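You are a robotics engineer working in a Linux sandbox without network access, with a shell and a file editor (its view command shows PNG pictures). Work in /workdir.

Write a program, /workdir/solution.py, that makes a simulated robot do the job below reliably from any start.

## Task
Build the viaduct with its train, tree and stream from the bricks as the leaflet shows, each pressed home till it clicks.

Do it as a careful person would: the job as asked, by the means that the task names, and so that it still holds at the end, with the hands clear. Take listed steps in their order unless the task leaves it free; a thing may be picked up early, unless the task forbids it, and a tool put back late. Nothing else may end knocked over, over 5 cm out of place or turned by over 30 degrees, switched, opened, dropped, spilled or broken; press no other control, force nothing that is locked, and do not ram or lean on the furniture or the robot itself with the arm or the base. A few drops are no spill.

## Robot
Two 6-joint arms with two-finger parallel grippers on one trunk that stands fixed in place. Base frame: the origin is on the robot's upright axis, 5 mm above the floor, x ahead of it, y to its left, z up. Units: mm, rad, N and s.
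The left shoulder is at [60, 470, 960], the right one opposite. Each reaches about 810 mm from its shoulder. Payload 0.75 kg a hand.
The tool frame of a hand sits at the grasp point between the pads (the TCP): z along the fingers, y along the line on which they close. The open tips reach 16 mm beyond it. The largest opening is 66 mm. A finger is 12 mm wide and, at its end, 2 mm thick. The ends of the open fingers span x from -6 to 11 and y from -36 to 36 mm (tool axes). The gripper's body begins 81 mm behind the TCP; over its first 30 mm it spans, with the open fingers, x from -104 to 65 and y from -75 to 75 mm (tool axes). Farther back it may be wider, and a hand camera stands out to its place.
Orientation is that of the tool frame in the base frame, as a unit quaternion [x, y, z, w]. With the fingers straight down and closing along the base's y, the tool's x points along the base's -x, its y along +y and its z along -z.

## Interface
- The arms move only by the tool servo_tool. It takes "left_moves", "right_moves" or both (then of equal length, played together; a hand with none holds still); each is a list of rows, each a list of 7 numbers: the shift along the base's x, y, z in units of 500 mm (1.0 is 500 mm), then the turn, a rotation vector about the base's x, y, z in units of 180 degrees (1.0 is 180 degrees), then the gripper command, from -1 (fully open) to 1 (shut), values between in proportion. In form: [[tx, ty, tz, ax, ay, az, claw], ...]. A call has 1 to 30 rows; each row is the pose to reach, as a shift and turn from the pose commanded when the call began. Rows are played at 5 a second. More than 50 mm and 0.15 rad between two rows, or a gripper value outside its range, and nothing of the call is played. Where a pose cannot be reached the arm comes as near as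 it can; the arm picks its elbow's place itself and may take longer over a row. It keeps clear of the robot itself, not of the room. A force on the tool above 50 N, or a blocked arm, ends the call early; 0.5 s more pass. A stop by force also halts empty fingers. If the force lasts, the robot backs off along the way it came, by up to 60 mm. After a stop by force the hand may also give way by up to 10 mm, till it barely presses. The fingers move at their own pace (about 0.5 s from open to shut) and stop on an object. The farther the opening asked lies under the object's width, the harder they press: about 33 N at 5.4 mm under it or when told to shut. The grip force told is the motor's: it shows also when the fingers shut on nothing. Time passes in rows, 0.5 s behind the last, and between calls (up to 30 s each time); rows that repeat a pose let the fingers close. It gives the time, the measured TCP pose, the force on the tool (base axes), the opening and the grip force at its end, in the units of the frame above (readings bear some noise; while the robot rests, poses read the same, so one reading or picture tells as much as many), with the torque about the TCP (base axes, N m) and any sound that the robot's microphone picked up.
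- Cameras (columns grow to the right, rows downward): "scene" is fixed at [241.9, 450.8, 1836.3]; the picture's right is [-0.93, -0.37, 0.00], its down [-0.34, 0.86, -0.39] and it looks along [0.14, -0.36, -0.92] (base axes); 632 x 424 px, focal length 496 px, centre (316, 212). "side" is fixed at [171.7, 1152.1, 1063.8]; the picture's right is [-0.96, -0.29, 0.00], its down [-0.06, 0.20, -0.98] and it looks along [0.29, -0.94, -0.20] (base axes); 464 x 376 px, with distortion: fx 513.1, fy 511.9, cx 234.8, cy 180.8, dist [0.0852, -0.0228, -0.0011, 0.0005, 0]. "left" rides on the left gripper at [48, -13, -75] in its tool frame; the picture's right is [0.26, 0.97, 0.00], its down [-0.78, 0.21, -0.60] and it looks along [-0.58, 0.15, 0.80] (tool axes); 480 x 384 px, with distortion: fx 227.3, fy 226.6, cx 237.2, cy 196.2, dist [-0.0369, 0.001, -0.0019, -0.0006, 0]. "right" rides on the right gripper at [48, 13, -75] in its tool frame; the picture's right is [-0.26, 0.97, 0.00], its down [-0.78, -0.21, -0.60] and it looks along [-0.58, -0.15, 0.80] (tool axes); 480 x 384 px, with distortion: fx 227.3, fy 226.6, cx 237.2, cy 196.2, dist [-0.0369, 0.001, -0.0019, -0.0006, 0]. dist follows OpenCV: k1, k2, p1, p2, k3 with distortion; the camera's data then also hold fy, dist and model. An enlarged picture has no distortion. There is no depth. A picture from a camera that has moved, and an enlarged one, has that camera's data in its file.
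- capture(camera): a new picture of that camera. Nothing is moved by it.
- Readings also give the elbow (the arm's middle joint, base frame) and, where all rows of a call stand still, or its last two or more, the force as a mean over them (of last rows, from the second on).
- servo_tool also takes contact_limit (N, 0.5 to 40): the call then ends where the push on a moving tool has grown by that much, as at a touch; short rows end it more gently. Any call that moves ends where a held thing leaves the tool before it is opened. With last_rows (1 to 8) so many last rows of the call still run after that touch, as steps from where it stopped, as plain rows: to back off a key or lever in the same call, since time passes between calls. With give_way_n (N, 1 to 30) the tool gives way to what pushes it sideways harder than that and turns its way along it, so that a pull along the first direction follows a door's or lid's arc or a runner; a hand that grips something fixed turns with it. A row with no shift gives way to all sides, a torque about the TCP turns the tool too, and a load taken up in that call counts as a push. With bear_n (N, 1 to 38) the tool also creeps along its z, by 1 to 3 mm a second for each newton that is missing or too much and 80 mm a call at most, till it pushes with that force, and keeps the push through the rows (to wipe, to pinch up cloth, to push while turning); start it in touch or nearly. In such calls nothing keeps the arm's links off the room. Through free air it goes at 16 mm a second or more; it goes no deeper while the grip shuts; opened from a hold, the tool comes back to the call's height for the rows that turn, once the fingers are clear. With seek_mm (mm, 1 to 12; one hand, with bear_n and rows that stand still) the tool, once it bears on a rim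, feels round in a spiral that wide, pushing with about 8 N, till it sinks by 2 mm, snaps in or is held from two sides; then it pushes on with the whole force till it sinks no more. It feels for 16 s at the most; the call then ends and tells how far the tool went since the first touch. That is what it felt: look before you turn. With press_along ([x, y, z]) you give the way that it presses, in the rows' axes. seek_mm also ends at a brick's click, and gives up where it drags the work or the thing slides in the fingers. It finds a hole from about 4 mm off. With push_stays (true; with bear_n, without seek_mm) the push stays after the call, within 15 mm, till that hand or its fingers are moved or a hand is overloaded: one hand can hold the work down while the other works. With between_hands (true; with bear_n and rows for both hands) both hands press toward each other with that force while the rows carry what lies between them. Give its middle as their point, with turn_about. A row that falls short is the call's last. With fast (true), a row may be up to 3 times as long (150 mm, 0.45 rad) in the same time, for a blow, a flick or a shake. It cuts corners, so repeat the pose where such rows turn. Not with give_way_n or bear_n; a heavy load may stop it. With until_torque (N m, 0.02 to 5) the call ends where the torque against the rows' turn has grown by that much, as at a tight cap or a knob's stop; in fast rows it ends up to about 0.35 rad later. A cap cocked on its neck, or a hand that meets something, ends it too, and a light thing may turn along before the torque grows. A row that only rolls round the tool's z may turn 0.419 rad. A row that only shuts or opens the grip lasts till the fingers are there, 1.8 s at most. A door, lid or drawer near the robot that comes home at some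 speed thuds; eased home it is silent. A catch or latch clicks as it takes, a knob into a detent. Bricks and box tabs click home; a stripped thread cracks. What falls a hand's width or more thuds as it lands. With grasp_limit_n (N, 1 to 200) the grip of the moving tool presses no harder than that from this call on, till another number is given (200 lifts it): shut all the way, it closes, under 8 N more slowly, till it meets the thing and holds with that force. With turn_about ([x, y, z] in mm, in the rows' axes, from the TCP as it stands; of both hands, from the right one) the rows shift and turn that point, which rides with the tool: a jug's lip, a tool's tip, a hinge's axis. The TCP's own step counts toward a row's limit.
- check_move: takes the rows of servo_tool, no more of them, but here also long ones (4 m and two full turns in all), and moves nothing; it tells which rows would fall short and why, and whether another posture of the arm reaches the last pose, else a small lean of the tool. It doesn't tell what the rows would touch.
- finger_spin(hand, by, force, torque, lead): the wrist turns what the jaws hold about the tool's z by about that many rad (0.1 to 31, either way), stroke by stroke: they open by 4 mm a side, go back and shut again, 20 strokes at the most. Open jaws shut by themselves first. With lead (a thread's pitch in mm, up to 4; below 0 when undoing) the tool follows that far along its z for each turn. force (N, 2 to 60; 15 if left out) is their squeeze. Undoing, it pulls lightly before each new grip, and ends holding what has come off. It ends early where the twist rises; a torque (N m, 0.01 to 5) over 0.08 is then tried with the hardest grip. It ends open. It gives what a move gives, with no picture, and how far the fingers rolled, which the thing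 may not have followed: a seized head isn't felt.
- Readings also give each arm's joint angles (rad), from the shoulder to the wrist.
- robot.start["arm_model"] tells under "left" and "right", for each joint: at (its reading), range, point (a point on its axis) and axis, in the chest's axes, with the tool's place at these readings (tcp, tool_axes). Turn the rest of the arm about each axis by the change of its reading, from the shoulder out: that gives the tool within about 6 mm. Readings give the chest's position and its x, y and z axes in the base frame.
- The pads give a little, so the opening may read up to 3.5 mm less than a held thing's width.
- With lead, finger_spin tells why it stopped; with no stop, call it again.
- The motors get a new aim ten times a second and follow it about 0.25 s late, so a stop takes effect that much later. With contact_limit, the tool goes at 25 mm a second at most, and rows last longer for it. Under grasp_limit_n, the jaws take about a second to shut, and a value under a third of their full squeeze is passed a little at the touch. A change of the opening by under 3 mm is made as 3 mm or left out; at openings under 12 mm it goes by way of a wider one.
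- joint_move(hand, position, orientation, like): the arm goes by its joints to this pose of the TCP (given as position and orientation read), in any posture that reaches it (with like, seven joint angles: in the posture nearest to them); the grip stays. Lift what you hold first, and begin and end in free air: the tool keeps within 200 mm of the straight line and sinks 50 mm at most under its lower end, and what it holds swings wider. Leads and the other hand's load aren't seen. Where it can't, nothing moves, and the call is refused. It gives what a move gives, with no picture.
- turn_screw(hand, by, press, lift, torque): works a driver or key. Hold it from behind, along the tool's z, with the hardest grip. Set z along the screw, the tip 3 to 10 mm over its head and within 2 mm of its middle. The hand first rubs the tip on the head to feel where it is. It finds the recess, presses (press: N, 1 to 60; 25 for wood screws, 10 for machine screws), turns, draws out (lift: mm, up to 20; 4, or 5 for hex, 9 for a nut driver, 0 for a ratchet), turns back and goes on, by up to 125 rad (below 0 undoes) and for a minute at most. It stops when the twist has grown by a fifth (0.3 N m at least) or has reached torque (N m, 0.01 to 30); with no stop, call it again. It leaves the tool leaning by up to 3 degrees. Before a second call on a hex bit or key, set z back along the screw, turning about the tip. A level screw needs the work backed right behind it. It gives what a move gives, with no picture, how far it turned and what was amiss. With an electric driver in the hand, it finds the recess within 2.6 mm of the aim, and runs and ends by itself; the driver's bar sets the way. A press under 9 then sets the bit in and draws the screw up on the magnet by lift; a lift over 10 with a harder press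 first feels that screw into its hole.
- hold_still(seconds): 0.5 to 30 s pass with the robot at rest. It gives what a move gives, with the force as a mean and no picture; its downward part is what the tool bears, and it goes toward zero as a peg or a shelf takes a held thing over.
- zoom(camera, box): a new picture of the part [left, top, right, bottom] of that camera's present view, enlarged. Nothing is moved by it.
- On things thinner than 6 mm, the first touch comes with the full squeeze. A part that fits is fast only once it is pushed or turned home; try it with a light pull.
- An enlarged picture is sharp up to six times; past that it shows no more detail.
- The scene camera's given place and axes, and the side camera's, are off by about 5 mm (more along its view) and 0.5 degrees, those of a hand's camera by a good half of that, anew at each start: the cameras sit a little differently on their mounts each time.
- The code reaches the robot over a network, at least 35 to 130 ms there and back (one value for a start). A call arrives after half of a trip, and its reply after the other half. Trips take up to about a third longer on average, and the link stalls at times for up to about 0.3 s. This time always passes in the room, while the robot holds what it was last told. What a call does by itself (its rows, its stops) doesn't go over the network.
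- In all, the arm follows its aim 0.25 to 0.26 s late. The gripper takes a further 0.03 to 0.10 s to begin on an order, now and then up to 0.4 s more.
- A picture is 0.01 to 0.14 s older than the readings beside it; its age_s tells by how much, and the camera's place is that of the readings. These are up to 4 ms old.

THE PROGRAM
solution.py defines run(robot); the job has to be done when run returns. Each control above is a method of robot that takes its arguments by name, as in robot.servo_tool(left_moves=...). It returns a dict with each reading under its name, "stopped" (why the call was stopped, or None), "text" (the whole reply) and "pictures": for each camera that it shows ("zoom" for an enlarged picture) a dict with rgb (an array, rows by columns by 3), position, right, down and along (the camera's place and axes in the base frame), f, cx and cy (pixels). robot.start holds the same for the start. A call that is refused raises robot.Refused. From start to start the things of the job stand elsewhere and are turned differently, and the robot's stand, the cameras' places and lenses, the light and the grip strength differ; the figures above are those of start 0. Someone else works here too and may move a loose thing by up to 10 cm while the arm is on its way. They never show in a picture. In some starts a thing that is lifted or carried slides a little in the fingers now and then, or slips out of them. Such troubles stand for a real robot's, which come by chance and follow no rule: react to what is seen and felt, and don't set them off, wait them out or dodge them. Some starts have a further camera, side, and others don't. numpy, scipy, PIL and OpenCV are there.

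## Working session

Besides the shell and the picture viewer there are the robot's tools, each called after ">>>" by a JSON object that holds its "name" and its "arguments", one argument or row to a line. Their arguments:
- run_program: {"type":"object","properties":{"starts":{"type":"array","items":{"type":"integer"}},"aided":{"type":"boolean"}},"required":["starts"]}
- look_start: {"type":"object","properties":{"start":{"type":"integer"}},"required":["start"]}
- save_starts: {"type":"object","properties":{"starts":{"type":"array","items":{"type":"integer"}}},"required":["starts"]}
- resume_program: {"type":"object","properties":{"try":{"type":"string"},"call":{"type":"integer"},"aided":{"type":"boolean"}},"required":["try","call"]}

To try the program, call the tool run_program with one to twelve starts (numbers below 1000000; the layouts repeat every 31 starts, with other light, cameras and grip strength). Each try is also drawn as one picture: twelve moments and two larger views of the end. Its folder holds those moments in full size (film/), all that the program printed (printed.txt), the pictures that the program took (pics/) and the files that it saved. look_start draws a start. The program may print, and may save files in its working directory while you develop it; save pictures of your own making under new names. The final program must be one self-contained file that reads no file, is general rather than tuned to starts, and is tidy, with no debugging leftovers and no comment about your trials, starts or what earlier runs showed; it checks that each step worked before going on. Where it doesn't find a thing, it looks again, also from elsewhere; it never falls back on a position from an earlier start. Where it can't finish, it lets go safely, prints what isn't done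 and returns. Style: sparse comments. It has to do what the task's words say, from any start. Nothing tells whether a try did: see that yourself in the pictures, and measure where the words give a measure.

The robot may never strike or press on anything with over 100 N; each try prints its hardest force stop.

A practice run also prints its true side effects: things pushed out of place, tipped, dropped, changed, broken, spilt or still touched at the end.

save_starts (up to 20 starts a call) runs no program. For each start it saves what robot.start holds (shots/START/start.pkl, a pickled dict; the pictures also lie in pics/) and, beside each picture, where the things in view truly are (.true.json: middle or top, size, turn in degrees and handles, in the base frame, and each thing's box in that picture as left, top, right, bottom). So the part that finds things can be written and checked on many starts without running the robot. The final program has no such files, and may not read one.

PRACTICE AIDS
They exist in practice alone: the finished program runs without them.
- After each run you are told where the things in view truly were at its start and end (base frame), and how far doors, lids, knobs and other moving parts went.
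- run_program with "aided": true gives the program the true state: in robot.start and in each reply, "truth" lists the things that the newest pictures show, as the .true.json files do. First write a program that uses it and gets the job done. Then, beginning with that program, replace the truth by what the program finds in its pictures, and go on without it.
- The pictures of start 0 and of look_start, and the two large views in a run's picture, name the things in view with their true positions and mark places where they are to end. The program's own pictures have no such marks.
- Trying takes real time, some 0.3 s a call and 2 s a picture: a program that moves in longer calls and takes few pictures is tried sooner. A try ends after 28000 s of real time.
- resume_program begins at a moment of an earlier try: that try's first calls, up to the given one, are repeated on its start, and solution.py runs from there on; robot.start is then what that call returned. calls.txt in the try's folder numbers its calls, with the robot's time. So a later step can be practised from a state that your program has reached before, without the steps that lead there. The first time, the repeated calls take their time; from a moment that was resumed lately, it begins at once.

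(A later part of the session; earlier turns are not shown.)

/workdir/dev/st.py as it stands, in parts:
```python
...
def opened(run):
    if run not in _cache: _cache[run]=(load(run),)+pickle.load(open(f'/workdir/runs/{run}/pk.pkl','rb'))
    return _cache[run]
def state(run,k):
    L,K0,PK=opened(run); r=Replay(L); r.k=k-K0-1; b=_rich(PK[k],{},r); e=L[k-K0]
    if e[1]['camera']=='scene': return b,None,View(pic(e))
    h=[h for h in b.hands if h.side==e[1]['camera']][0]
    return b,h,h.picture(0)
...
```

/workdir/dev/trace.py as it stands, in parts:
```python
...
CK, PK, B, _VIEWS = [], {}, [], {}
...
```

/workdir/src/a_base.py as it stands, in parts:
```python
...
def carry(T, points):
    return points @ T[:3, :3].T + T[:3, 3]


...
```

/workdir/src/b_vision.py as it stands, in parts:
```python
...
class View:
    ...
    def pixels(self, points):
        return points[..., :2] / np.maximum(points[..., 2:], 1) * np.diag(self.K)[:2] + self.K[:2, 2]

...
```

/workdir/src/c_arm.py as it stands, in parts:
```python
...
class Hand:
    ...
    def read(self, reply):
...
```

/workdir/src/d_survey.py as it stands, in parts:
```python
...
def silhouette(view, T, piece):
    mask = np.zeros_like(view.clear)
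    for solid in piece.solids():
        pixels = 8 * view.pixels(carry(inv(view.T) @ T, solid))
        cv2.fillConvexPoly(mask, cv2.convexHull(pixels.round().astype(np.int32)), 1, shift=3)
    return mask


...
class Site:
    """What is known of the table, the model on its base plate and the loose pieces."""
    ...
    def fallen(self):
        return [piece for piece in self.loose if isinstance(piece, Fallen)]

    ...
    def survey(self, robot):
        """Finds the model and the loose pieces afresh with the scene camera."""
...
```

```bash
cd /workdir && cat src/c_arm.py; cat dev/x_slip.py dev/tr.py dev/sv.py dev/trace.py dev/spy.py
```

```text
# ---------------------------------------------------------------- arms

class Arm:
    """The kinematics of one arm, as its motors read."""

    def __init__(self, model, chest):
        self.at = np.array(model["at"])[JOINTS]
        self.limits = np.array(model["range"])[JOINTS]
        self.points = carry(chest, np.array(model["point"])[JOINTS])
        axes = np.array(model["axis"])[JOINTS] @ chest[:3, :3].T
        self.axes = axes / norm(axes)[:, None]
        self.home = chest @ pose(Rotation.from_matrix(np.transpose(model["tool_axes"])).as_matrix(), model["tcp"])
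        self.shoulder, elbow, wrist = self.points[[1, 2, 4]]
        self.links = norm(np.array([elbow - self.shoulder, wrist - elbow, self.home[:3, 3] - wrist]))
        self.signs = np.sign([self.axes[0, 2], 1, 1, self.axes[3] @ (wrist - elbow), 1,
                              self.axes[5] @ self.home[:3, 2]])
        self.zero = np.zeros(6)
        self.zero = self.at - self.angles(self.home)

    def frames(self, q):
        T, frames = np.eye(4), []
        for axis, point, turn in zip(self.axes, self.points, q - self.at):
            R = rot(axis * turn)
            T = T @ pose(R, point - R @ point)
            frames.append(T)
        return frames

    def tool(self, q):
        return self.frames(q)[-1] @ self.home

    def jacobian(self, q, point):
        frames = self.frames(q)
        axes = np.array([T[:3, :3] @ axis for T, axis in zip(frames, self.axes)])
        points = np.array([carry(T, p) for T, p in zip(frames, self.points)])
        return np.r_[np.cross(axes, point - points).T, axes.T]

    def angles(self, T):
        """Joint angles, elbow up, for tool poses (any leading shape)."""
        upper, fore, hand = self.links
        x, y, z = np.moveaxis(T[..., :3, 3] - hand * T[..., :3, 2] - self.shoulder, -1, 0)
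        swing, far = np.arctan2(y, x), np.sqrt(x * x + y * y + z * z)
        bend = np.arccos(np.clip((far ** 2 - upper ** 2 - fore ** 2) / (2 * upper * fore), -1, np.cos(0.27)))
        lean = np.arctan2(np.hypot(x, y), z) - np.arctan2(fore * np.sin(bend), upper + fore * np.cos(bend))
        c, s, cf, sf = (f(a)[..., None] for a in (swing, lean + bend) for f in (np.cos, np.sin))
        outward, across = c * T[..., 0, :3] + s * T[..., 1, :3], c * T[..., 1, :3] - s * T[..., 0, :3]
        under, ahead = cf * outward - sf * T[..., 2, :3], sf * outward + cf * T[..., 2, :3]
        wrist = (np.arctan2(across[..., 2], under[..., 2]), np.arccos(np.clip(ahead[..., 2], -1, 1)),
                 np.arctan2(ahead[..., 1], -ahead[..., 0]))
        return np.stack((swing, lean, bend) + wrist, -1) * self.signs + self.zero

    def room(self, q):
        """The angle left to the nearest joint limit, straight elbow or straight wrist."""
        to_limits = np.minimum(q - self.limits[:, 0], self.limits[:, 1] - q).min(-1)
        return np.minimum(to_limits, np.minimum((q[..., 2] - self.zero[2] - 0.3) / 2.5, q[..., 4] - 0.2))


class Hand:
    """Moves one hand, and learns from its camera where the fingers truly are."""

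    # Unknown errors: offsets and gains of the joints, the arm's seat, the tool, and a rest that changes with posture.
    SIGMAS = np.r_[0.015, 0.015, 0.02, 0.04, 0.04, 0.04, [0.005] * 6,
                   9, 9, 15, 0.01, 0.01, 0.01, 1, 1, 1, 0.005, 0.005, 0.005, 1, 1, 1, 0.004, 0.004, 0.004]

    def __init__(self, robot, side):
        self.robot, self.side, self.clicks = robot, side, 0
        start = robot.start
        self.arm = Arm(start["arm_model"][side], pose(np.eye(3), start["chest position"]))
        self.errors, self.doubt = np.zeros(len(self.SIGMAS)), spread(*self.SIGMAS)
        self.read(start)
        self.lens = View(start["pictures"][side])
        self.mount = inv(self.tip()) @ self.lens.T
        self.lens.clear = cv2.rectangle(0 * self.lens.clear, CLOSE_VIEW[:2], CLOSE_VIEW[2:], 1, cv2.FILLED)
        mask_fingers(self.lens, self.mount, 2 * PITCH)
        self.command, self.asked, self.last_look = self.q, OPEN, self.q
        self.friction = np.c_[[0.0015, 0.012, 0.007, 0.004, 0.004, 0.002], np.full(6, 0.01), np.zeros(6)]
        self.friction_doubt = np.tile(spread(0.003, 0.012, 0.003), (6, 1, 1))
        self.sense, self.trim = np.zeros(6), np.zeros(6)
        outward = np.sign(self.arm.shoulder[1])
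        self.berth = grip(outward * np.pi / 2, 0, (50, outward * 250, 1010))
        self.held = self.hold = self.holds = self.refuge = None
        self.parked = False

    def read(self, reply):
        self.reply = reply
        q = np.array(reply[self.side + "_joint angles"])[JOINTS]
        p = self.arm.tool(q)[:3, 3]
        J = self.arm.jacobian(q, p)[:3]
        self.q = q + J.T @ np.linalg.solve(J @ J.T + 100 ** 2 * np.eye(3), reply[self.side + "_position"] - p)
        self.opening = reply[self.side + "_gripper_width"]
        self.force = np.array(reply[self.side + "_contact_force"])
        self.listen(reply)

    def listen(self, reply):
        heard = str(reply.get("heard"))
        self.clicks += heard.count("click") - heard.count("pop")

    def flaws(self, errors):
        offsets, gains, seat, tool, rest = errors.reshape(5, 6)
        seat = shift(*self.arm.shoulder) @ twist(seat) @ shift(*-self.arm.shoulder)
        return offsets - gains * self.arm.at, 1 + gains, seat, shift(*TIP_IN_TOOL) @ twist(tool + rest)

    def tip(self, q=None, errors=None):
        offsets, gains, seat, fingers = self.flaws(self.errors if errors is None else errors)
        return seat @ self.arm.tool(offsets + gains * (self.q if q is None else q)) @ fingers

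    def angles(self, tips):
        offsets, gains, seat, fingers = self.flaws(self.errors)
        return (self.arm.angles(inv(seat) @ tips @ inv(fingers)) - offsets) / gains

    def send(self, commands):
        """Plays joint commands as rows."""
        rows, start = [], self.arm.tool(self.command)
        commands = np.clip(commands, *(self.arm.limits + (0.004, -0.004)).T)
        for q in commands:
            T = self.arm.tool(q)
            turn = rotvec(T[:3, :3] @ start[:3, :3].T)
            rows.append(np.r_[(T - start)[:3, 3] / 500, turn / np.pi, 1 - 2 * self.asked / OPEN].tolist())
        try:
            self.read(self.robot.servo_tool(**{self.side + "_moves": rows}))
        except self.robot.Refused as refusal:
            raise Trouble(str(refusal)) from refusal
        self.command, self.parked = commands[-1], False
        if self.reply["stopped"]:
            self.command = self.q
            raise Trouble(self.reply["stopped"])
        if "out of reach" in self.reply["text"]:
            raise Trouble("the arm fell short")

    def take_command(self):
        """Sets the commanded pose outright, since rows only tell changes to it."""
        q = self.angles(shift(z=15) @ self.tip())
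        T = self.arm.tool(q)
        try:
            self.read(self.robot.joint_move(hand=self.side, position=T[:3, 3].tolist(),
                                            orientation=Rotation.from_matrix(T[:3, :3]).as_quat().tolist(),
                                            like=np.insert(q, 2, 0).tolist()))
            self.command = q
        except self.robot.Refused:
            pass

    def loads(self, q):
        """What holds each joint back: friction against its last motion, weight, and a steady rest."""
        return np.c_[self.sense, self.arm.jacobian(q, self.arm.tool(q)[:3, 3])[2] / 400, np.ones(6)]

    def follow(self, before, path):
        """Leads each joint along the path by as much as it is held back."""
        commands = []
        for q in path:
            self.sense = np.clip(self.sense + (q - before) / 0.002, -1, 1)
            commands.append(q + self.trim + (self.loads(q) * self.friction).sum(1))
            before = q
        commands = self.divided([self.command] + commands)
        for k in range(0, len(commands), 30):
            self.send(commands[k:k + 30])

    def divided(self, stops, stride=49, turn=0.148):
        path = []
        for start, end in zip(stops, stops[1:]):
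            poses = [self.arm.tool(start + (end - start) * t) for t in np.linspace(0, 1, 5)]
            steps = np.array([untwist(inv(a) @ b) for a, b in zip(poses, poses[1:])])
            count = int(4 * max(norm(steps[:, :3]).max() / stride, norm(steps[:, 3:]).max() / turn)) + 1
            path += [start + (end - start) * (k + 1) / count for k in range(count)]
        return path

    def swing(self, *stops):
        """Goes through joint postures in free air, eases into the last and notes the lag left there."""
        path = [self.q] + self.divided((self.q,) + stops, 42, 0.135)
        last = path[-1] - path[-2]
        self.trim = np.zeros(6)
        self.follow(self.q, path[1:-1] + [path[-1] - part * last for part in (0.35, 0.08, 0)])
        loads = self.loads(self.q)
        surprise = self.command - self.q - (loads * self.friction).sum(1)
        pull = np.einsum("jab,jb->ja", self.friction_doubt, loads)
        gain = pull / ((pull * loads).sum(1, keepdims=True) + 0.004 ** 2)
        self.friction += gain * np.clip(surprise, -0.03, 0.03)[:, None]
        self.friction_doubt += spread(0.0001, 0.0005, 0.0002) - gain[:, :, None] * pull[:, None]

    def line(self, start, end):
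        """Joint postures on the straight way from one tip pose to another."""
        count = int(np.ceil(norm((end - start)[:3, 3]) / 40))
        return [self.angles(shift(*(start - end)[:3, 3] * k / count) @ end) for k in range(count)][::-1]

    def slide(self, end):
        self.swing(*self.line(self.tip(), end))

    def nearest(self, tip):
        """Joint angles for a pose close by, with the wrist making up for a small lag of the first joint."""
        step = self.angles(tip) - self.angles(self.tip())
        lag = step[0] if abs(step[0]) < 0.005 else 0
        J = self.arm.jacobian(self.q, carry(tip, np.array([0, 0, 6]))) * np.c_[[1, 1, 1, 10, 10, 60]]
        return self.q + step + lag * np.r_[-1, np.linalg.pinv(J[:, 1:]) @ J[:, 0]]

    def dab(self, tip):
        """Lifts the hand clear and lets it down to a pose: sticky joints cannot make a small step."""
        straight_up = shift(z=max((tip - self.tip())[2, 3] + 10, 4)) @ self.tip()
        self.follow(self.q, [self.nearest(T) for T in [straight_up] + [shift(z=z) @ tip for z in (10.5, 6, 2.5, 0)]])

    def correct(self, tip):
        self.trim = np.clip(self.trim + 0.5 * (self.nearest(tip) - self.q), -0.025, 0.025)

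    def reach(self, tip, leeway):
        self.slide(tip)
        for _ in range(6):
            miss = (self.tip() - tip)[:3, 3]
            if abs(miss[2]) < leeway and norm(miss[:2]) < 2.5:
                break
            self.correct(tip)
            self.dab(tip)

    def give(self):
        """The lead of the joints that presses the tip straight down with one newton."""
        return -self.arm.jacobian(self.q, (self.arm.tool(self.q) @ shift(*TIP_IN_TOOL))[:3, 3])[2] / STIFFNESS

    def press(self, force):
        """Presses down, then eases off until the hand bears only its own weight."""
        self.sense = np.zeros(6)
        slack, push = self.q + (self.loads(self.q) * self.friction).sum(1), force * self.give()
        self.send(self.divided([self.command + push * part for part in (0, 0.4, 0.8, 1, 1, 0.3)] + [slack]))

    def open_to(self, opening):
        self.asked = opening
        self.send([self.command])

    def note_hold(self, hold):
        """Keeps a steady value of the hold: a piece may slide and pitch in the pads, but springs back sideways."""
        self.holds.append(hold)
        changes = np.array([untwist(each @ inv(self.holds[0])) for each in self.holds[1:]])
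        steady = np.where((1, 0, 1, 0, 1, self.held.kind.shape == "round"),
                          np.median(changes[-3:], 0), np.median(changes[:3], 0))
        self.hold = twist(steady) @ self.holds[0]

    def picture(self, box):
        reply = self.robot.zoom(camera=self.side, box=box)
        self.listen(reply)
        view = View(reply["pictures"]["zoom"])
        view.T = self.camera()
        mask_fingers(view, self.mount, self.opening)
        return view

    def camera(self, errors=None):
        return self.tip(errors=errors) @ self.mount

    def expect(self, T):
        """The pose in the camera of a frame T, and how it changes with the arm's errors."""
        fade = np.exp(-norm((self.q - self.last_look) * (1, 1, 1, 0.5, 0.5, 0.2)) / 2)
        keep = np.r_[np.ones(24), np.full(6, fade)]
        self.errors, self.last_look = self.errors * keep, self.q
        self.doubt = self.doubt * np.outer(keep, keep) + spread(*self.SIGMAS) * (1 - keep ** 2)
        M = inv(self.camera()) @ T
        nudges = np.diag(self.SIGMAS) * 0.01
        H = np.array([untwist(inv(M) @ inv(self.camera(self.errors + d)) @ T) for d in nudges]).T
        return M, H / np.diag(nudges)

    def learn(self, H, prior, six, covariance):
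        gain = self.doubt @ H.T @ inv(prior)
        self.errors = self.errors + gain @ six
        self.doubt = self.doubt - gain @ (prior - covariance) @ gain.T


def grip(heading, lean, at=(0, 0, 0)):
    """The tip's pose with the camera toward the heading and the wrist leaning that way."""
    return pose(rot((0, 0, heading)) @ rot((0, lean, 0)) @ np.diag([1.0, -1, -1]), at)


_place=Builder.place; _DROPPED=set(); _RNG=[]
def _p(b,move):
    h=move.hand; n=len(b.site.model); seed=int(abs(b.robot.start['left_position'][0])*10)
    if not _RNG: _RNG.append(np.random.default_rng(seed))
    rng=_RNG[0]
    if n not in _DROPPED and (n+seed)%4==0:
        _DROPPED.add(n); goal=shift(z=25)@move.end@inv(h.hold); f=rng.uniform(.4,1); goal[:2,3]=f*goal[:2,3]+(1-f)*h.tip()[:2,3]; goal[2,3]=max(goal[2,3],b.site.table+45)
        if b.site.margin(goal[:2,3])>70 and h.arm.room(h.angles(goal))>.05:
            b.travel(h,goal,0)
            opts=[h.tip()@twist((0,0,0,*(rng.uniform(.9,1.8)*np.array([np.cos(a),np.sin(a)])),0)) for a in rng.uniform(0,6.3,200)]
            rel=b.site.relief([h.held]); opts=[T for T in opts if h.arm.room(h.angles(T))>.1 and abs(h.angles(T)[3])<1.7 and rel.gap(T,np.r_[hand_points(66),carry(h.hold,piece_points(h.held))],True)>0]
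            if opts: h.swing(h.angles(min(opts[:8],key=lambda T:(T@h.hold)[2,2])))
            h.open_to(46); h.open_to(0); raise Trouble('DROP %d'%(h.tip()[2,3]-b.site.table))
    _place(b,move)
Builder.place=_p
_nm=next_moves; _NONE=[0]
def next_moves(*a):
    yield from _nm(*a)
    _NONE[0]+=1
    if _NONE[0]>2: raise RuntimeError('stuck')
# compact digest of a run's trace; uneventful moves are shown as peck counts only (-a: all)
import sys,re
ALL='-a' in sys.argv
for run in [a for a in sys.argv[1:] if a!='-a']:
    lines=['']; n=0
    def flush():
        global n
        if n: lines[-1]+=' o%d'%n; n=0
    for l in open(f'/workdir/runs/{run}/trace.txt'):
        w=l.split()
        if not l.startswith('#'):
            if w and not l.startswith(' ') and 'Error' in l: flush(); lines[-1]+=' '+l.rstrip()[:150]
            continue
        if w[1]=='off': n+=1; continue
        if w[1] in('reach','fingers','Traceback'): continue
        if w[1]=='sight':
            v=[float(a) for a in re.findall(r'-?\d+\.\d*',l)]
            if max(map(abs,v))>6: flush(); lines[-1]+=' S(%s)'%' '.join('%.0f'%a for a in v)
            continue
        flush()
        if w[1]=='==': lines.append(w[0])
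        elif w[1] in('lift','drag'): lines[-1]+=' %s %s %s c%s ln%s'%('lift' if w[1]=='lift' else 'drag',w[2][0],' '.join(w[3:w.index('cost')]).replace(' brick',''),w[w.index('cost')+1],w[w.index('lean')+1])
        elif w[1]=='press': lines[-1]+=' P'+w[2][:2]
        elif w[1]=='gap': lines[-1]+=' g'+w[2]
        elif w[1]=='!': lines[-1]+=' !'+' '.join(a for a in w[2:] if a!='None')[:100]
        elif w[1]=='survey': lines[-1]+=' survey %s/%s'%(w[2],w[4])
        elif w[1]=='TROUBLE': lines[-1]+=' '+w[0]+' T:'+' '.join(w[2:])[:50]
        else: lines[-1]+=' '+' '.join(w[1:])[:70]
    flush(); out='--- '+run; last=None
    for l in lines:
        m=re.fullmatch(r'#\d+ lift \w [a-z ]+ c\S+ ln\S+( o(\d+)( P\d+ o\d)?( g\S+)? !click P\d+ g\S+)?( END.*)?',l); key=re.sub(r'#\d+','',l)
        if m and not ALL and int(m[2] or 0)<20: out+=' '+(m[2] or 'R')+('p' if m[3] else '')+('f' if m[4] else '')+(m[5] or '')
        elif key==last: out+=' "'
        else: out+='\n'+l+' |'
        last=key
    print(out)
# sv.py RUN[:k] ... : redo survey offline, draw top view with rings and names -> pics/m.png
exec(open('/workdir/dev/st.py').read())
def redo(arg):
    run,*k=arg.split(':'); L=load(run); got={}
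    global gather_rings
    g0=gather_rings
    def gather_rings(views,z): r=g0(views,z); got.update(views=views,z=z,rings=r); return r
    if k:
        b=state(run,max(a for a in opened(run)[2] if a<=int(k[0]) and L[a-opened(run)[1]][0]=='capture'))[0]; s,r=b.site,b.robot
    else:
        r=Replay(L); r.k=[i for i,e in enumerate(L) if e[0]=='capture'][0]-1; s=Site(TABLE_GUESS)
    try: s.survey(r)
    except Trouble as e: print(e)
    gather_rings=g0; return s,got
def top(s,got,low=(220,-380),high=(760,560),step=.7):
    low,high=np.array(low),np.array(high); z=got['z']; im=None
    for v in got['views']:
        a=v.from_above(v.rgb,inv(v.T),z,low,high,step); m=v.from_above(np.pad(v.clear[1:-1,1:-1],1),inv(v.T),z,low,high,step)>.99
        im=a*0 if im is None else im; im[m]=a[m]
    im=np.ascontiguousarray(im.transpose(1,0,2)[::-1,::-1]); px=lambda p:tuple(int(a) for a in ((high-p[:2])/step)[::-1]); eye=v.T[:3,3]
    for p,w in zip(*got['rings']): cv2.circle(im,px(p),3 if w>.6 else 2,(255,0,255) if w>.6 else (0,255,255),-1)
    for p in s.loose+s.model[:1]:
        if p.T is None: continue
        c=carry(p.T,np.array([[-1,-1,1],[1,-1,1],[1,1,1],[-1,1,1]])*np.r_[p.half,p.height]); c=eye+(c-eye)*(z-eye[2])/(c[:,2:]-eye[2])
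        cv2.polylines(im,[np.array([px(a) for a in c])],True,(255,255,0)); cv2.putText(im,p.name[:7],px(c.mean(0)+(28,20,0)),0,.55,(255,255,255),2)
    return im
if sys.argv[0].endswith('sv.py'):
    cv2.imwrite('/workdir/pics/m.png',np.vstack([top(*redo(a)) for a in sys.argv[1:]])[...,::-1])

# ---- dev tracing
import traceback
from copy import deepcopy
_run = run
CK, PK, B, _VIEWS = [], {}, [], {}
def fmt(s): return np.r_[s[:3], s[3:] / DEG]
def _k(): return len(SPY.log) - 1 + K0
def _say(*a): print('#%d' % _k(), *a, file=TR, flush=True)
def _wrap(cls, name, after=None, before=None):
    f = getattr(cls, name)
    def g(self, *a, **k):
        if before: before(self, *a, **k)
        r = f(self, *a, **k)
        if after: after(r, self, *a, **k)
        return r
    setattr(cls, name, g)
def _plain(o, memo):
    if id(o) in memo: return memo[id(o)]
    if isinstance(o, (Builder, Hand, Arm, Site, Piece)):
        d = memo[id(o)] = {'__c': type(o).__name__}
        d.update({k: _plain(v, memo) for k, v in o.__dict__.items() if k not in ('robot', 'kind')}); return d
    if isinstance(o, list): return [_plain(v, memo) for v in o]
    if isinstance(o, View): return _VIEWS.setdefault(id(o), {'__c': 'View', 'K': o.K, 'clear': o.clear, 'size': o.size, 'T': o.T})
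    return deepcopy(o)
def _rich(o, memo, robot):
    if id(o) in memo: return memo[id(o)]
    if isinstance(o, dict) and '__c' in o:
        c = globals()[o['__c']]; x = memo[id(o)] = c.__new__(c)
        x.__dict__.update({k: _rich(v, memo, robot) for k, v in o.items() if k != '__c'})
        if issubclass(c, Piece): x.kind = KINDS[x.name]; x.colour = Piece(x.name, None).colour
        if c is Site and x.spots.shape[1] == 2: x.spots = np.c_[x.spots, np.full(len(x.spots), x.table)]
        if c in (Builder, Hand): x.robot = robot
        return x
    if isinstance(o, list): return [_rich(v, memo, robot) for v in o]
    return deepcopy(o)
def _ck(b, *a):
    B[:] = [b]; CK.append((_k(), _plain(b, {}))); _say('==', b.site.to_do[0][:2], 't=%.0f real=%.0f' % (max(h.reply['time_s'] for h in b.hands), time.time() - T0))
def _mv(kind):
    return lambda b, m, *a: m and _say(kind, m.hand.side + ':' + m.purpose, m.piece.name, 'cost %.1f' % m.cost, m.piece.T[:2, 3].round(), round(yaw_of(m.piece.T) / DEG), 'lean %.0f' % (np.arcsin(-m.grasp[2, 0]) / DEG), '->', None if m.end is None else m.end[:3, 3].round())
def _trace():
    global sight, search_piece, locate_fingers
    _wrap(Builder, 'bring', before=_ck)
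    _wrap(Builder, 'lift', before=_mv('lift')); _wrap(Builder, 'drag', before=_mv('drag'))
    _wrap(Builder, 'offset', lambda r, b, h, s, **k: _say('  off', fmt(untwist(r)), 'hold', h.hold[:3, 3].round(1), 'sh %.2f' % LAST[0], 'base', b.site.base.T[:2, 3].round(1), 'F', h.force[2]))
    _wrap(Builder, 'seating', lambda r, b, h, p: _say('  gap %.1f/%.1f sh %.2f' % (*misses(r[0], b.site.joints(p))[1::-1], LAST[0])))
    _wrap(Site, 'take_back', lambda *a: _say('TAKEBACK'))
    _wrap(Hand, 'picture', before=lambda h, box: B and PK.update({_k() + 1: _plain(B[0], {})}))
    _wrap(Site, 'survey', before=lambda *a: B and PK.update({_k() + 1: _plain(B[0], {})}))
    _wrap(Hand, 'press', lambda r, h, f, *a, **k: _say('  press', f, h.clicks))
    _wrap(Hand, 'reach', lambda r, h, T, *a: _say('  reach', (h.tip() - T)[:3, 3].round(1)))
    _wrap(Hand, 'read', lambda r, h, rep: (rep.get('heard') or rep.get('stopped')) and _say('  !', rep.get('heard'), rep.get('stopped')))
    _wrap(Site, 'survey', lambda r, s, *a: _say('survey', len(s.loose), 'of', len(s.to_do), 'table %.1f' % s.table, s.base.T[:2, 3].round()))
    _wrap(Site, 'find_upright', lambda r, s, *a: s.missing() and _say('-' + ','.join(n[:5] for n in s.missing())))
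    _wrap(Site, 'find_fallen', lambda r, s, *a: [_say('fallen', p.name[:5], p.T[:2, 3].round(), p.inner[2, :3].round(1) + 0) for p in s.fallen()[-1:]])
    s0, f0, l0 = sight, search_piece, locate_fingers
    def sight(hand, view, body, *a, **k):
        T, t = body[0].T, hand.tip(); r = s0(hand, view, body, *a, **k); d = fmt(untwist(inv(T) @ body[0].T)); e = (hand.tip() - t)[:3, 3]
        if len(body[0].studs) < 50 or norm(e) > 1.5: _say('  sight', body[0].name, d[[0, 1, 5]].round(1), 'hand', e.round(1))
        return r
    def search_piece(*a, **k):
        r = f0(*a, **k); LAST[0] = r[1]; return r
    def locate_fingers(*a):
        r = l0(*a); _say('fingers', r[:3, 3].round(1)); return r
    def init(s, *a): Exception.__init__(s, *a); _say('TROUBLE', *a)
    Trouble.__init__ = init
LAST = [0]
def run(robot):
    global SPY, K0, TR, T0
    SPY = Spy(robot); TR = open('trace.txt', 'w'); T0 = time.time(); K0 = RESUME[1] if RESUME else 0; _trace()
    try:
        if RESUME:
            b = _rich([s for k, s in pickle.load(open('/workdir/runs/%s/ck.pkl' % RESUME[0], 'rb')) if k == K0][-1], {}, SPY)
            try: b.build()
            except Trouble as e: print('Not finished', e)
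            b.clear_hands()
        else: _run(SPY)
    except Exception: _say(traceback.format_exc()); print('EXC', traceback.format_exc()[-200:])
    finally: _say('END real=%.0f' % (time.time() - T0)); SPY.save(); pickle.dump(CK, open('ck.pkl', 'wb')); pickle.dump((K0, PK), open('pk.pkl', 'wb'))
import pickle, time
np.set_printoptions(suppress=True, linewidth=200, precision=2)
class Spy:
    def __init__(s, robot):
        s.robot = robot; s.start = robot.start; s.Refused = robot.Refused; s.log = [('start', {}, s.pack(robot.start), 0)]
    def pack(s, r):
        r = dict(r); r['pictures'] = {k: {**p, 'rgb': cv2.imencode('.jpg', p['rgb'][..., ::-1], [cv2.IMWRITE_JPEG_QUALITY, 95, cv2.IMWRITE_JPEG_SAMPLING_FACTOR, cv2.IMWRITE_JPEG_SAMPLING_FACTOR_444])[1]} for k, p in r.get('pictures', {}).items()}
        return r
    def __getattr__(s, name):
        def call(**kw):
            t = time.time(); r = getattr(s.robot, name)(**kw); s.log.append((name, kw, s.pack(r), time.time() - t)); return r
        return call
    def save(s): pickle.dump(s.log, open('log.pkl', 'wb'))
    def peek(s, P, k=6, cam='side'):
        v = View(s.start['pictures'][cam]); u = v.pixels(carry(inv(v.T), np.array(P, float))); h = v.size / k / 2
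        try: return s.zoom(camera=cam, box=[int(a) for a in np.r_[u - h, u + h]])
        except s.Refused as e: print('peek', e)
```

```bash
cd /workdir && python3 dev/tr.py 026_start90 026_start92 | cut -c1-260 | head -90
```

```text
--- 026_start90
 survey 19/19 | R 4
#56 lift r beige c4.2 ln20 #64 T:the base plate is not where it was survey 18/18 |
#86 lift r beige c4.4 ln-22 o8 !click P18 g3.0/0.3 P18 g3.0/0.4 | 5
#139 lift l grey c0.7 ln-0 #149 T:DROP 60 -grey fallen grey [376. 130.] [ 0. 0. -1.] survey 16/16 |
#174 lift l grey c35.7 ln-38 -grey fallen grey [480. 41.] [0. 1. 0.] survey 16/16 |
#207 lift r grey c11.3 ln-38 survey 16/16 | 4 5 4 R 4 R
#329 lift l arch c2.3 ln-0 #337 T:DROP 85 -arch fallen arch [486. 103.] [ 0. 0. -1.] survey 12/12 |
#362 lift l arch c36.8 ln-25 -arch fallen arch [452. 16.] [ 0. 0. -1.] survey 12/12 |
#395 lift r arch c29.2 ln51 -arch fallen arch [453. 121.] [ 0. 0. -1.] survey 12/12 |
#429 lift l arch c45.7 ln7 -arch fallen arch [449. 51.] [ 0. 0. -1.] survey 12/12 |
#462 lift r arch c30.1 ln51 -arch fallen arch [451. 122.] [ 0. 0. -1.] survey 12/12 |
#497 lift l arch c45.8 ln7 -arch fallen arch [468. 56.] [ 0. 0. -1.] survey 12/12 |
#530 lift r arch c29.1 ln51 -arch fallen arch [439. 63.] [ 0. 0. -1.] survey 12/12 |
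#564 lift r arch c30.1 ln51 -arch fallen arch [440. 59.] [ 0. 0. -1.] survey 12/12 |
#598 lift r arch c30.1 ln51 -arch fallen arch [439. 56.] [ 0. 0. -1.] survey 12/12 |
#632 lift r arch c30.1 ln51 -arch fallen arch [453. 125.] [ 0. 0. -1.] survey 12/12 |
#668 lift l arch c45.7 ln-9 -arch fallen arch [460. 50.] [ 0. 0. -1.] survey 12/12 |
#702 lift r arch c29.3 ln51 -arch fallen arch [436. 57.] [ 0. 0. -1.] survey 12/12 |
#736 lift r arch c36.5 ln38 -arch fallen arch [423. -56.] [ 0. 0. -1.] survey 12/12 |
#770 lift r arch c29.1 ln51 -arch fallen arch [ 478. -112.] [ 0. 0. -1.] survey 12/12 |
#803 lift r arch c29.2 ln43 -arch fallen arch [425. -21.] [ 0. 0. -1.] survey 12/12 #836 T:setting the arch in place failed END real=1664 |
--- 026_start92
 survey 19/19 | R 5 7 4
#104 lift l grey c0.5 ln-0 #113 T:DROP 57 -grey fallen grey [412. 229.] [1. 0. 0.] survey 16/16 |
#139 lift l grey c11.6 ln-38 -grey fallen grey [479. 209.] [ 0. 0. -1.] survey 16/16 |
#173 lift l grey c35.5 ln38 -grey fallen grey [479. 240.] [1. 0. 0.] survey 16/16 |
#207 lift l grey c11.1 ln-38 #211 T:the fingers did not get hold of it -grey fallen grey [457. 288.] [1. 0. 0.] survey 16/16 |
#237 lift l grey c11.1 ln38 survey 16/16 | 4 4pf 4 7
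#347 drag l arch c5.2 ln25 |
#353 lift l arch c4.7 ln20 #362 T:DROP 78 -arch fallen arch [484. 242.] [ 0. 0. -1.] survey 12/12 |
#388 lift l arch c29.0 ln51 -arch fallen arch [463. 182.] [ 0. 0. -1.] survey 12/12 |
#423 lift l arch c29.1 ln51 -arch fallen arch [445. 161.] [ 0. 0. -1.] survey 12/12 |
#457 lift l arch c29.2 ln43 -arch fallen arch [479. 140.] [ 0. 0. -1.] survey 12/12 |
#492 lift l arch c29.1 ln51 -arch fallen arch [443. 165.] [ 0. 0. -1.] survey 12/12 |
#526 lift l arch c29.2 ln43 -arch fallen arch [462. 184.] [ 0. 0. -1.] survey 12/12 |
#560 lift l arch c29.2 ln43 -arch fallen arch [465. 182.] [ 0. 0. -1.] survey 12/12 |
#595 lift l arch c29.0 ln51 -arch fallen arch [476. 155.] [ 0. 0. -1.] survey 12/12 |
#630 lift l arch c29.1 ln51 -arch fallen arch [468. 181.] [ 0. 0. -1.] survey 12/12 |
#664 lift l arch c29.0 ln51 -arch fallen arch [478. 157.] [ 0. 0. -1.] survey 12/12 |
#698 lift l arch c29.0 ln51 -arch fallen arch [479. 153.] [ 0. 0. -1.] survey 12/12 |
#732 lift l arch c29.1 ln51 -arch fallen arch [445. 163.] [ 0. 0. -1.] survey 12/12 |
#766 lift l arch c29.2 ln43 -arch fallen arch [462. 181.] [ 0. 0. -1.] survey 12/12 |
#800 lift l arch c29.1 ln51 -arch fallen arch [465. 185.] [ 0. 0. -1.] survey 12/12 |
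#835 lift l arch c29.2 ln43 -arch fallen arch [465. 180.] [ 0. 0. -1.] survey 12/12 #869 T:setting the arch in place failed END real=1819 |
```

```bash
cd /workdir && python3 dev/tr.py 026_start91 026_start93 026_start94 026_start95 | cut -c1-260 | head -90
```

```text
--- 026_start91
 survey 19/19 | R
#35 lift l beige c0.8 ln-0 #43 T:DROP 41 -beige survey 18/19 -beige -beige -beige -beige -beige -beige | 5 6pf
#155 #155 T:none is seen within reach -beige fallen beige [457. 157.] [1. 0. 0.] survey 17/17 |
#179 #179 T:none is seen within reach -beige fallen beige [457. 157.] [-1. 0. 0.] survey 17/17 |
#202 RuntimeError: stuck END real=382 |
--- 026_start93
 survey 19/19 |
#26 lift l beige c1.0 ln-0 #36 T:DROP 41 -beige fallen beige [535. 252.] [1. 0. 0.] survey 19/19 |
#60 lift l beige c11.7 ln38 survey 19/19 | 5 R
#118 S(-1 0 0 -8 2 -1) lift l beige c1.8 ln-12 o6 !click P18 g1.5/0.3 | 4pf 4
#187 lift l grey c1.4 ln10 #197 T:DROP 62 -grey fallen grey [515. 193.] [ 0. 0. -1.] survey 15/15 |
#220 lift l grey c37.4 ln-25 -grey fallen grey [533. 349.] [-1. 0. 0.] survey 15/15 |
#252 lift l grey c11.4 ln-25 survey 15/15 | 4
#293 #295 T:no studs where the grey brick should be survey 14/14 | 8 4 R 7
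#387 lift l deck plate c1.6 ln-0 #396 T:DROP 84 survey 11/11 | 4 4
#449 drag l deck plate c4.5 ln30 | 4 4pf R
#509 lift l black c2.4 ln10 #519 T:DROP 104 survey 7/7 |
#535 drag l black c8.7 ln-0 |
#540 S(-1 -2 -6 -0 0 -8) lift l black c2.4 ln10 #551 T:the fingers did not get hold of it -black fallen black [378. 78.] [ 0. -1. 0.] survey 7/7 |
#574 #574 T:none is seen within reach -black fallen black [378. 78.] [ 0. -1. 0.] survey 7/7 |
#597 #597 T:none is seen within reach -black fallen black [378. 78.] [0. 1. 0.] survey 7/7 |
#620 RuntimeError: stuck END real=1356 |
--- 026_start94
 survey 19/19 | 4 R
#56 lift l beige c1.3 ln-0 #66 T:DROP 42 survey 18/18 | 4pf R 13 5 R
#187 lift l grey c0.7 ln-0 o25 !click P18 g0.7/0.6 |
#247 lift r grey c9.2 ln-22 #259 T:DROP 59 -grey fallen grey [506. -71.] [-1. 0. 0.] survey 14/14 |
#282 lift l grey c11.5 ln38 survey 14/14 | 5pf 4 R 6 4pf
#410 lift l deck plate c1.2 ln-0 #418 T:DROP 88 -deck survey 9/10 -deck -deck -deck -deck -deck -deck | 4
#491 #491 T:none is seen within reach -deck survey 8/9 -deck -deck -deck -deck -deck -deck | "
#601 RuntimeError: stuck END real=1434 |
--- 026_start95
 survey 19/19 | R 4
#57 lift l beige c1.1 ln-0 #65 T:DROP 49 -beige fallen beige [435. 322.] [ 0. 0. -1.] survey 18/18 |
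#90 lift l beige c29.3 ln-45 #95 T:the fingers did not get hold of it -beige fallen beige [435. 322.] [ 0. 0. -1.] survey 18/18 |
#120 lift l beige c30.0 ln-45 #125 T:the fingers did not get hold of it -beige fallen beige [435. 322.] [ 0. 0. -1.] survey 18/18 | "
#179 lift l beige c30.3 ln-45 #183 T:the fingers did not get hold of it -beige fallen beige [435. 322.] [ 0. 0. -1.] survey 18/18 |
#208 lift l beige c30.5 ln57 #212 T:the fingers did not get hold of it -beige fallen beige [435. 322.] [ 0. 0. -1.] survey 18/18 |
#237 lift l beige c31.0 ln-45 #241 T:the fingers did not get hold of it -beige fallen beige [435. 322.] [ 0. 0. -1.] survey 18/18 |
#266 lift l beige c31.1 ln-45 #270 T:the fingers did not get hold of it -beige fallen beige [435. 322.] [ 0. 0. -1.] survey 18/18 |
#295 lift l beige c31.3 ln-45 #299 T:the fingers did not get hold of it -beige fallen beige [435. 322.] [ 0. 0. -1.] survey 18/18 |
#324 lift l beige c31.4 ln57 #328 T:the fingers did not get hold of it -beige fallen beige [435. 322.] [ 0. 0. -1.] survey 18/18 |
#354 lift l beige c32.0 ln-45 #358 T:the fingers did not get hold of it -beige fallen beige [435. 322.] [ 0. 0. -1.] survey 18/18 | "
#412 lift l beige c32.4 ln57 #416 T:the fingers did not get hold of it -beige fallen beige [435. 322.] [ 0. 0. -1.] survey 18/18 |
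#441 lift l beige c32.5 ln-45 #445 T:the fingers did not get hold of it -beige fallen beige [435. 322.] [ 0. 0. -1.] survey 18/18 |
#470 lift l beige c33.0 ln-45 #475 T:the fingers did not get hold of it -beige fallen beige [435. 322.] [ 0. 0. -1.] survey 18/18 |
#500 lift l beige c33.0 ln-45 #504 T:the fingers did not get hold of it #504 T:setting the beige brick in place failed END real=868 |
```

```bash
cd /workdir && cat dev/st.py dev/lib.py dev/t_fall.py dev/sub.py; ls runs/026_start94 runs/026_start94/film; ls runs/026_start94/pics | tail -60 | tr '\n' ' '
```

```text
# exec me: state(run,k) -> builder, hand, view as they were at picture k; draw(view,hand,pieces)
exec(open('/workdir/dev/lib.py').read()); from replay import *
from copy import deepcopy
_s=open('/workdir/dev/trace.py').read(); exec(_s[_s.index('def _rich'):_s.index('def _ck')])
_cache={}
def opened(run):
    if run not in _cache: _cache[run]=(load(run),)+pickle.load(open(f'/workdir/runs/{run}/pk.pkl','rb'))
    return _cache[run]
def state(run,k):
    L,K0,PK=opened(run); r=Replay(L); r.k=k-K0-1; b=_rich(PK[k],{},r); e=L[k-K0]
    if e[1]['camera']=='scene': return b,None,View(pic(e))
    h=[h for h in b.hands if h.side==e[1]['camera']][0]
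    return b,h,h.picture(0)
def draw(view,camera,pieces,im=None,s=2):
    im=cv2.resize(view.rgb,None,fx=s,fy=s,interpolation=cv2.INTER_CUBIC) if im is None else im
    for p in pieces:
        P=carry(p.T,p.studs); ok=in_sight(view,camera,P,pieces)
        for u in view.pixels(carry(inv(camera),P[ok])): cv2.circle(im,tuple(int(a) for a in (u+.5)*s),3,(255,0,255),-1)
    return im
if __name__=='__main__' and len(sys.argv)>3 and sys.argv[0].endswith('st.py'):
    ims=[]; w=int(sys.argv[1]); lab=[]
    for a in sys.argv[2:]:
        if 'start' in a: run=a; continue
        a=min(k for k in opened(run)[2] if k>=int(a)); b,h,v=state(run,a); lab.append(a)
        if h and h.held: h.held.T=h.tip()@h.hold
        ims.append(draw(v,h.camera() if h else v.T,b.site.model+b.site.loose))
    montage(ims,min(len(ims),max(1,1500//w)),w,'/workdir/pics/m.png',lab)
import sys,pickle,json,glob; sys.path.insert(0,'/workdir/dev')
for f in sorted(glob.glob('/workdir/src/*.py')): exec(compile(open(f).read(),f,'exec'))
np.set_printoptions(suppress=True,precision=2,linewidth=200)
def start(n): return pickle.load(open(f'/workdir/shots/{n}/start.pkl','rb'))
def things(n): return json.load(open(f'/workdir/shots/{n}/pics/000_scene.true.json'))['things']
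TN={'green base':'base plate','beige two-by-two':'beige brick','grey two-by-two':'grey brick','beige two-by-six':'arch','dark grey':'deck plate','black':'black brick','yellow':'yellow brick','red two-by-two brick':'red brick','red two-by-two sloped':'red slope'}
def true_pieces(tr):
    return [Piece(v,flat(*t['centre'][:2],t['foot_top_z'][0],t['yaw']*DEG)) for t in tr for k,v in TN.items() if t['name'].startswith(k)]
def fmt(s): return np.r_[s[:3],s[3:]/DEG]
Hand.clicks=0
exec(open('/workdir/dev/fall_lib.py').read()); import time
nm=lambda R:'d' if R[2,2]<-.9 else 'x' if R[2,2]<-.3 else 's%d'%(np.arctan2(R[1,2],R[0,2])/DEG)
for n in (84,78,72,76):
    b,ov,views,boxes,rings=fall_data('025_start%d'%n); s=b.site; tint=s.find_upright(ov,views,*rings); mat=s.mat; fm=find_mat; find_mat=lambda *a:mat; s.lay_out(ov,tint); up=s.loose
    def scene_zoom(r,box): box=np.array(box); return views[np.abs((boxes[:,:2]+boxes[:,2:]-box[:2]-box[2:])/ov.size).max(1).argmin()]
    P={name:toward(ov.T[:3,3],np.r_[at,s.table+BRICK][None],s.table+12)[0] for name,at,cl in labels(n)}
    for name,at,cl in labels(n):
        others=[Piece('beige brick',shift(*p[:2],s.table)) for k,p in P.items() if k!=name]
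        for o,k in zip(others,[k for k in P if k!=name]): o.half=np.full(2,norm(Piece(k,None).half)*.9)
        s.loose=up+others; s.find_fallen(None,ov,name); f=s.fallen()
        if not f: print(n,name,'NONE'); continue
        f=f[0]; s.loose=up+[f]; t=time.time(); m=cheapest(Planner(s,b.hands,f,f,12).ways_to_roll()) if '-p' in sys.argv else None
        print(n,name[:7],cl,nm(f.T@f.inner),'%.0f'%norm(f.T[:2,3]-P[name][:2]),m and '%s c%.0f lean %.0f up %.2f at %.0f'%(m.hand.side,m.cost,np.arcsin(-m.grasp[2,0])/DEG,(m.end@f.inner)[2,2],norm(m.grasp[:2,3])) or '',end=' | ')
    print()
def sub(f,a,b,n=1):
    f='/workdir/'+f; s=open(f).read(); assert a in s,(f,a); open(f,'w').write(s.replace(a,b,n))
def between(f,a,b,new):
    f='/workdir/'+f; s=open(f).read(); i=s.index(a); j=s.index(b,i+1) if b else len(s); open(f,'w').write(s[:i]+new+s[j:])
runs/026_start94:
calls.txt
ck.pkl
film
film.png
log.pkl
pics
pk.pkl
printed.txt
solution.py
trace.txt

runs/026_start94/film:
00_0s.png
01_38s.png
02_77s.png
03_103s.png
04_141s.png
05_198s.png
06_282s.png
07_372s.png
08_491s.png
09_573s.png
10_636s.png
11_704s.png
613_zoom.json 613_zoom.png 614_zoom.json 614_zoom.png 615_zoom.json 615_zoom.png 616_zoom.json 616_zoom.png 617_zoom.json 617_zoom.png 619_zoom.json 619_zoom.png 620_zoom.json 620_zoom.png 621_zoom.json 621_zoom.png 622_zoom.json 622_zoom.png 623_zoom.json 623_zoom.png 626_zoom.json 626_zoom.png 627_zoom.json 627_zoom.png 628_zoom.json 628_zoom.png 629_zoom.json 629_zoom.png 630_zoom.json 630_zoom.png 632_zoom.json 632_zoom.png 633_zoom.json 633_zoom.png 634_zoom.json 634_zoom.png 635_zoom.json 635_zoom.png 636_zoom.json 636_zoom.png 638_zoom.json 638_zoom.png 639_zoom.json 639_zoom.png 640_zoom.json 640_zoom.png 641_zoom.json 641_zoom.png 642_zoom.json 642_zoom.png 644_zoom.json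 644_zoom.png 645_zoom.json 645_zoom.png 646_zoom.json 646_zoom.png 647_zoom.json 647_zoom.png 648_zoom.json 648_zoom.png 
```

```bash
cd /workdir && cat > dev/t_lost.py <<'EOF'
# t_lost.py RUN:k ... : overview + likeness + the zoom taken for each missing piece at the survey before call k
exec(open('/workdir/dev/st.py').read())
rows=[]
for arg in sys.argv[1:]:
    run,k=arg.split(':'); L,K0,PK=opened(run); k=max(a for a in PK if a<=int(k) and L[a-K0][0]=='capture')
    b,_,ov=state(run,k); s=b.site; got=[]; l0=Site.likeness
    def lk(s,v,n): r=l0(s,v,n); got.append((v,r)); return r
    Site.likeness=lk; s.survey(b.robot); Site.likeness=l0
    px=ov.pixels(carry(inv(ov.T),s.spots)); lo=np.maximum(px.min(0)-25,0).astype(int); hi=(px.max(0)+25).astype(int)
    ims=[]
    for i,(v,r) in enumerate(got[:2]):
        rgb=v.rgb.copy()
        if i and s.fallen():
            f=s.fallen()[0]; cv2.drawContours(rgb,cv2.findContours(silhouette(v,f.T@f.inner,f.itself),0,1)[0],-1,(255,0,255),1)
        for im in (rgb,np.repeat(((r+1)*127).astype(np.uint8)[...,None],3,2)):
            im=im[lo[1]:hi[1],lo[0]:hi[0]] if i==0 else im
            ims.append(cv2.resize(im,(370,300),interpolation=cv2.INTER_CUBIC))
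    rows.append(np.hstack(ims))
cv2.imwrite('/workdir/pics/m.png',np.vstack(rows)[...,::-1])
EOF
python3 dev/t_lost.py 026_start94:440 026_start91:60 026_start95:110 026_start92:420
```

```text
Traceback (most recent call last):
  File "/workdir/dev/t_lost.py", line 2, in <module>
    exec(open('/workdir/dev/st.py').read())
    ~~~~^^^^^^^^^^^^^^^^^^^^^^^^^^^^^^^^^^^
  File "<string>", line 21, in <module>
ValueError: invalid literal for int() with base 10: '026_start94:440'
```

```bash
cd /workdir && mv dev/t_lost.py dev/t_gone.py && python3 dev/t_gone.py 026_start94:440 026_start91:60 026_start95:110 026_start92:420
```

```text
Traceback (most recent call last):
  File "/workdir/dev/t_gone.py", line 14, in <module>
    f=s.fallen()[0]; cv2.drawContours(rgb,cv2.findContours(silhouette(v,f.T@f.inner,f.itself),0,1)[0],-1,(255,0,255),1)
                                          ~~~~~~~~~~~~~~~~^^^^^^^^^^^^^^^^^^^^^^^^^^^^^^^^^^^^^^^^
cv2.error: OpenCV(4.12.0) /io/opencv/modules/imgproc/src/contours_new.cpp:332: error: (-2:Unspecified error) in function 'static std::shared_ptr<ContourScanner_> ContourScanner_::create(cv::ContourDataStorage<cv::Point_<int>, 1024, 0>::storage_t&, cv::ContourDataStorage<signed char, 1024, 0>::storage_t&, cv::Mat, int, int, cv::Point)'
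> Modes other than RETR_FLOODFILL and RETR_CCOMP support only CV_8UC1 images (expected: 'img.type() == CV_8UC1'), where
>     'img.type()' is 5 (CV_32FC1)
> must be equal to
>     'CV_8UC1' is 0 (CV_8UC1)
```

```bash
cd /workdir && sed -i 's/f.itself),0,1)/f.itself).astype(np.uint8),0,1)/' dev/t_gone.py && python3 dev/t_gone.py 026_start94:440 026_start91:60 026_start95:110 026_start92:420
```

```text
(no output)
```

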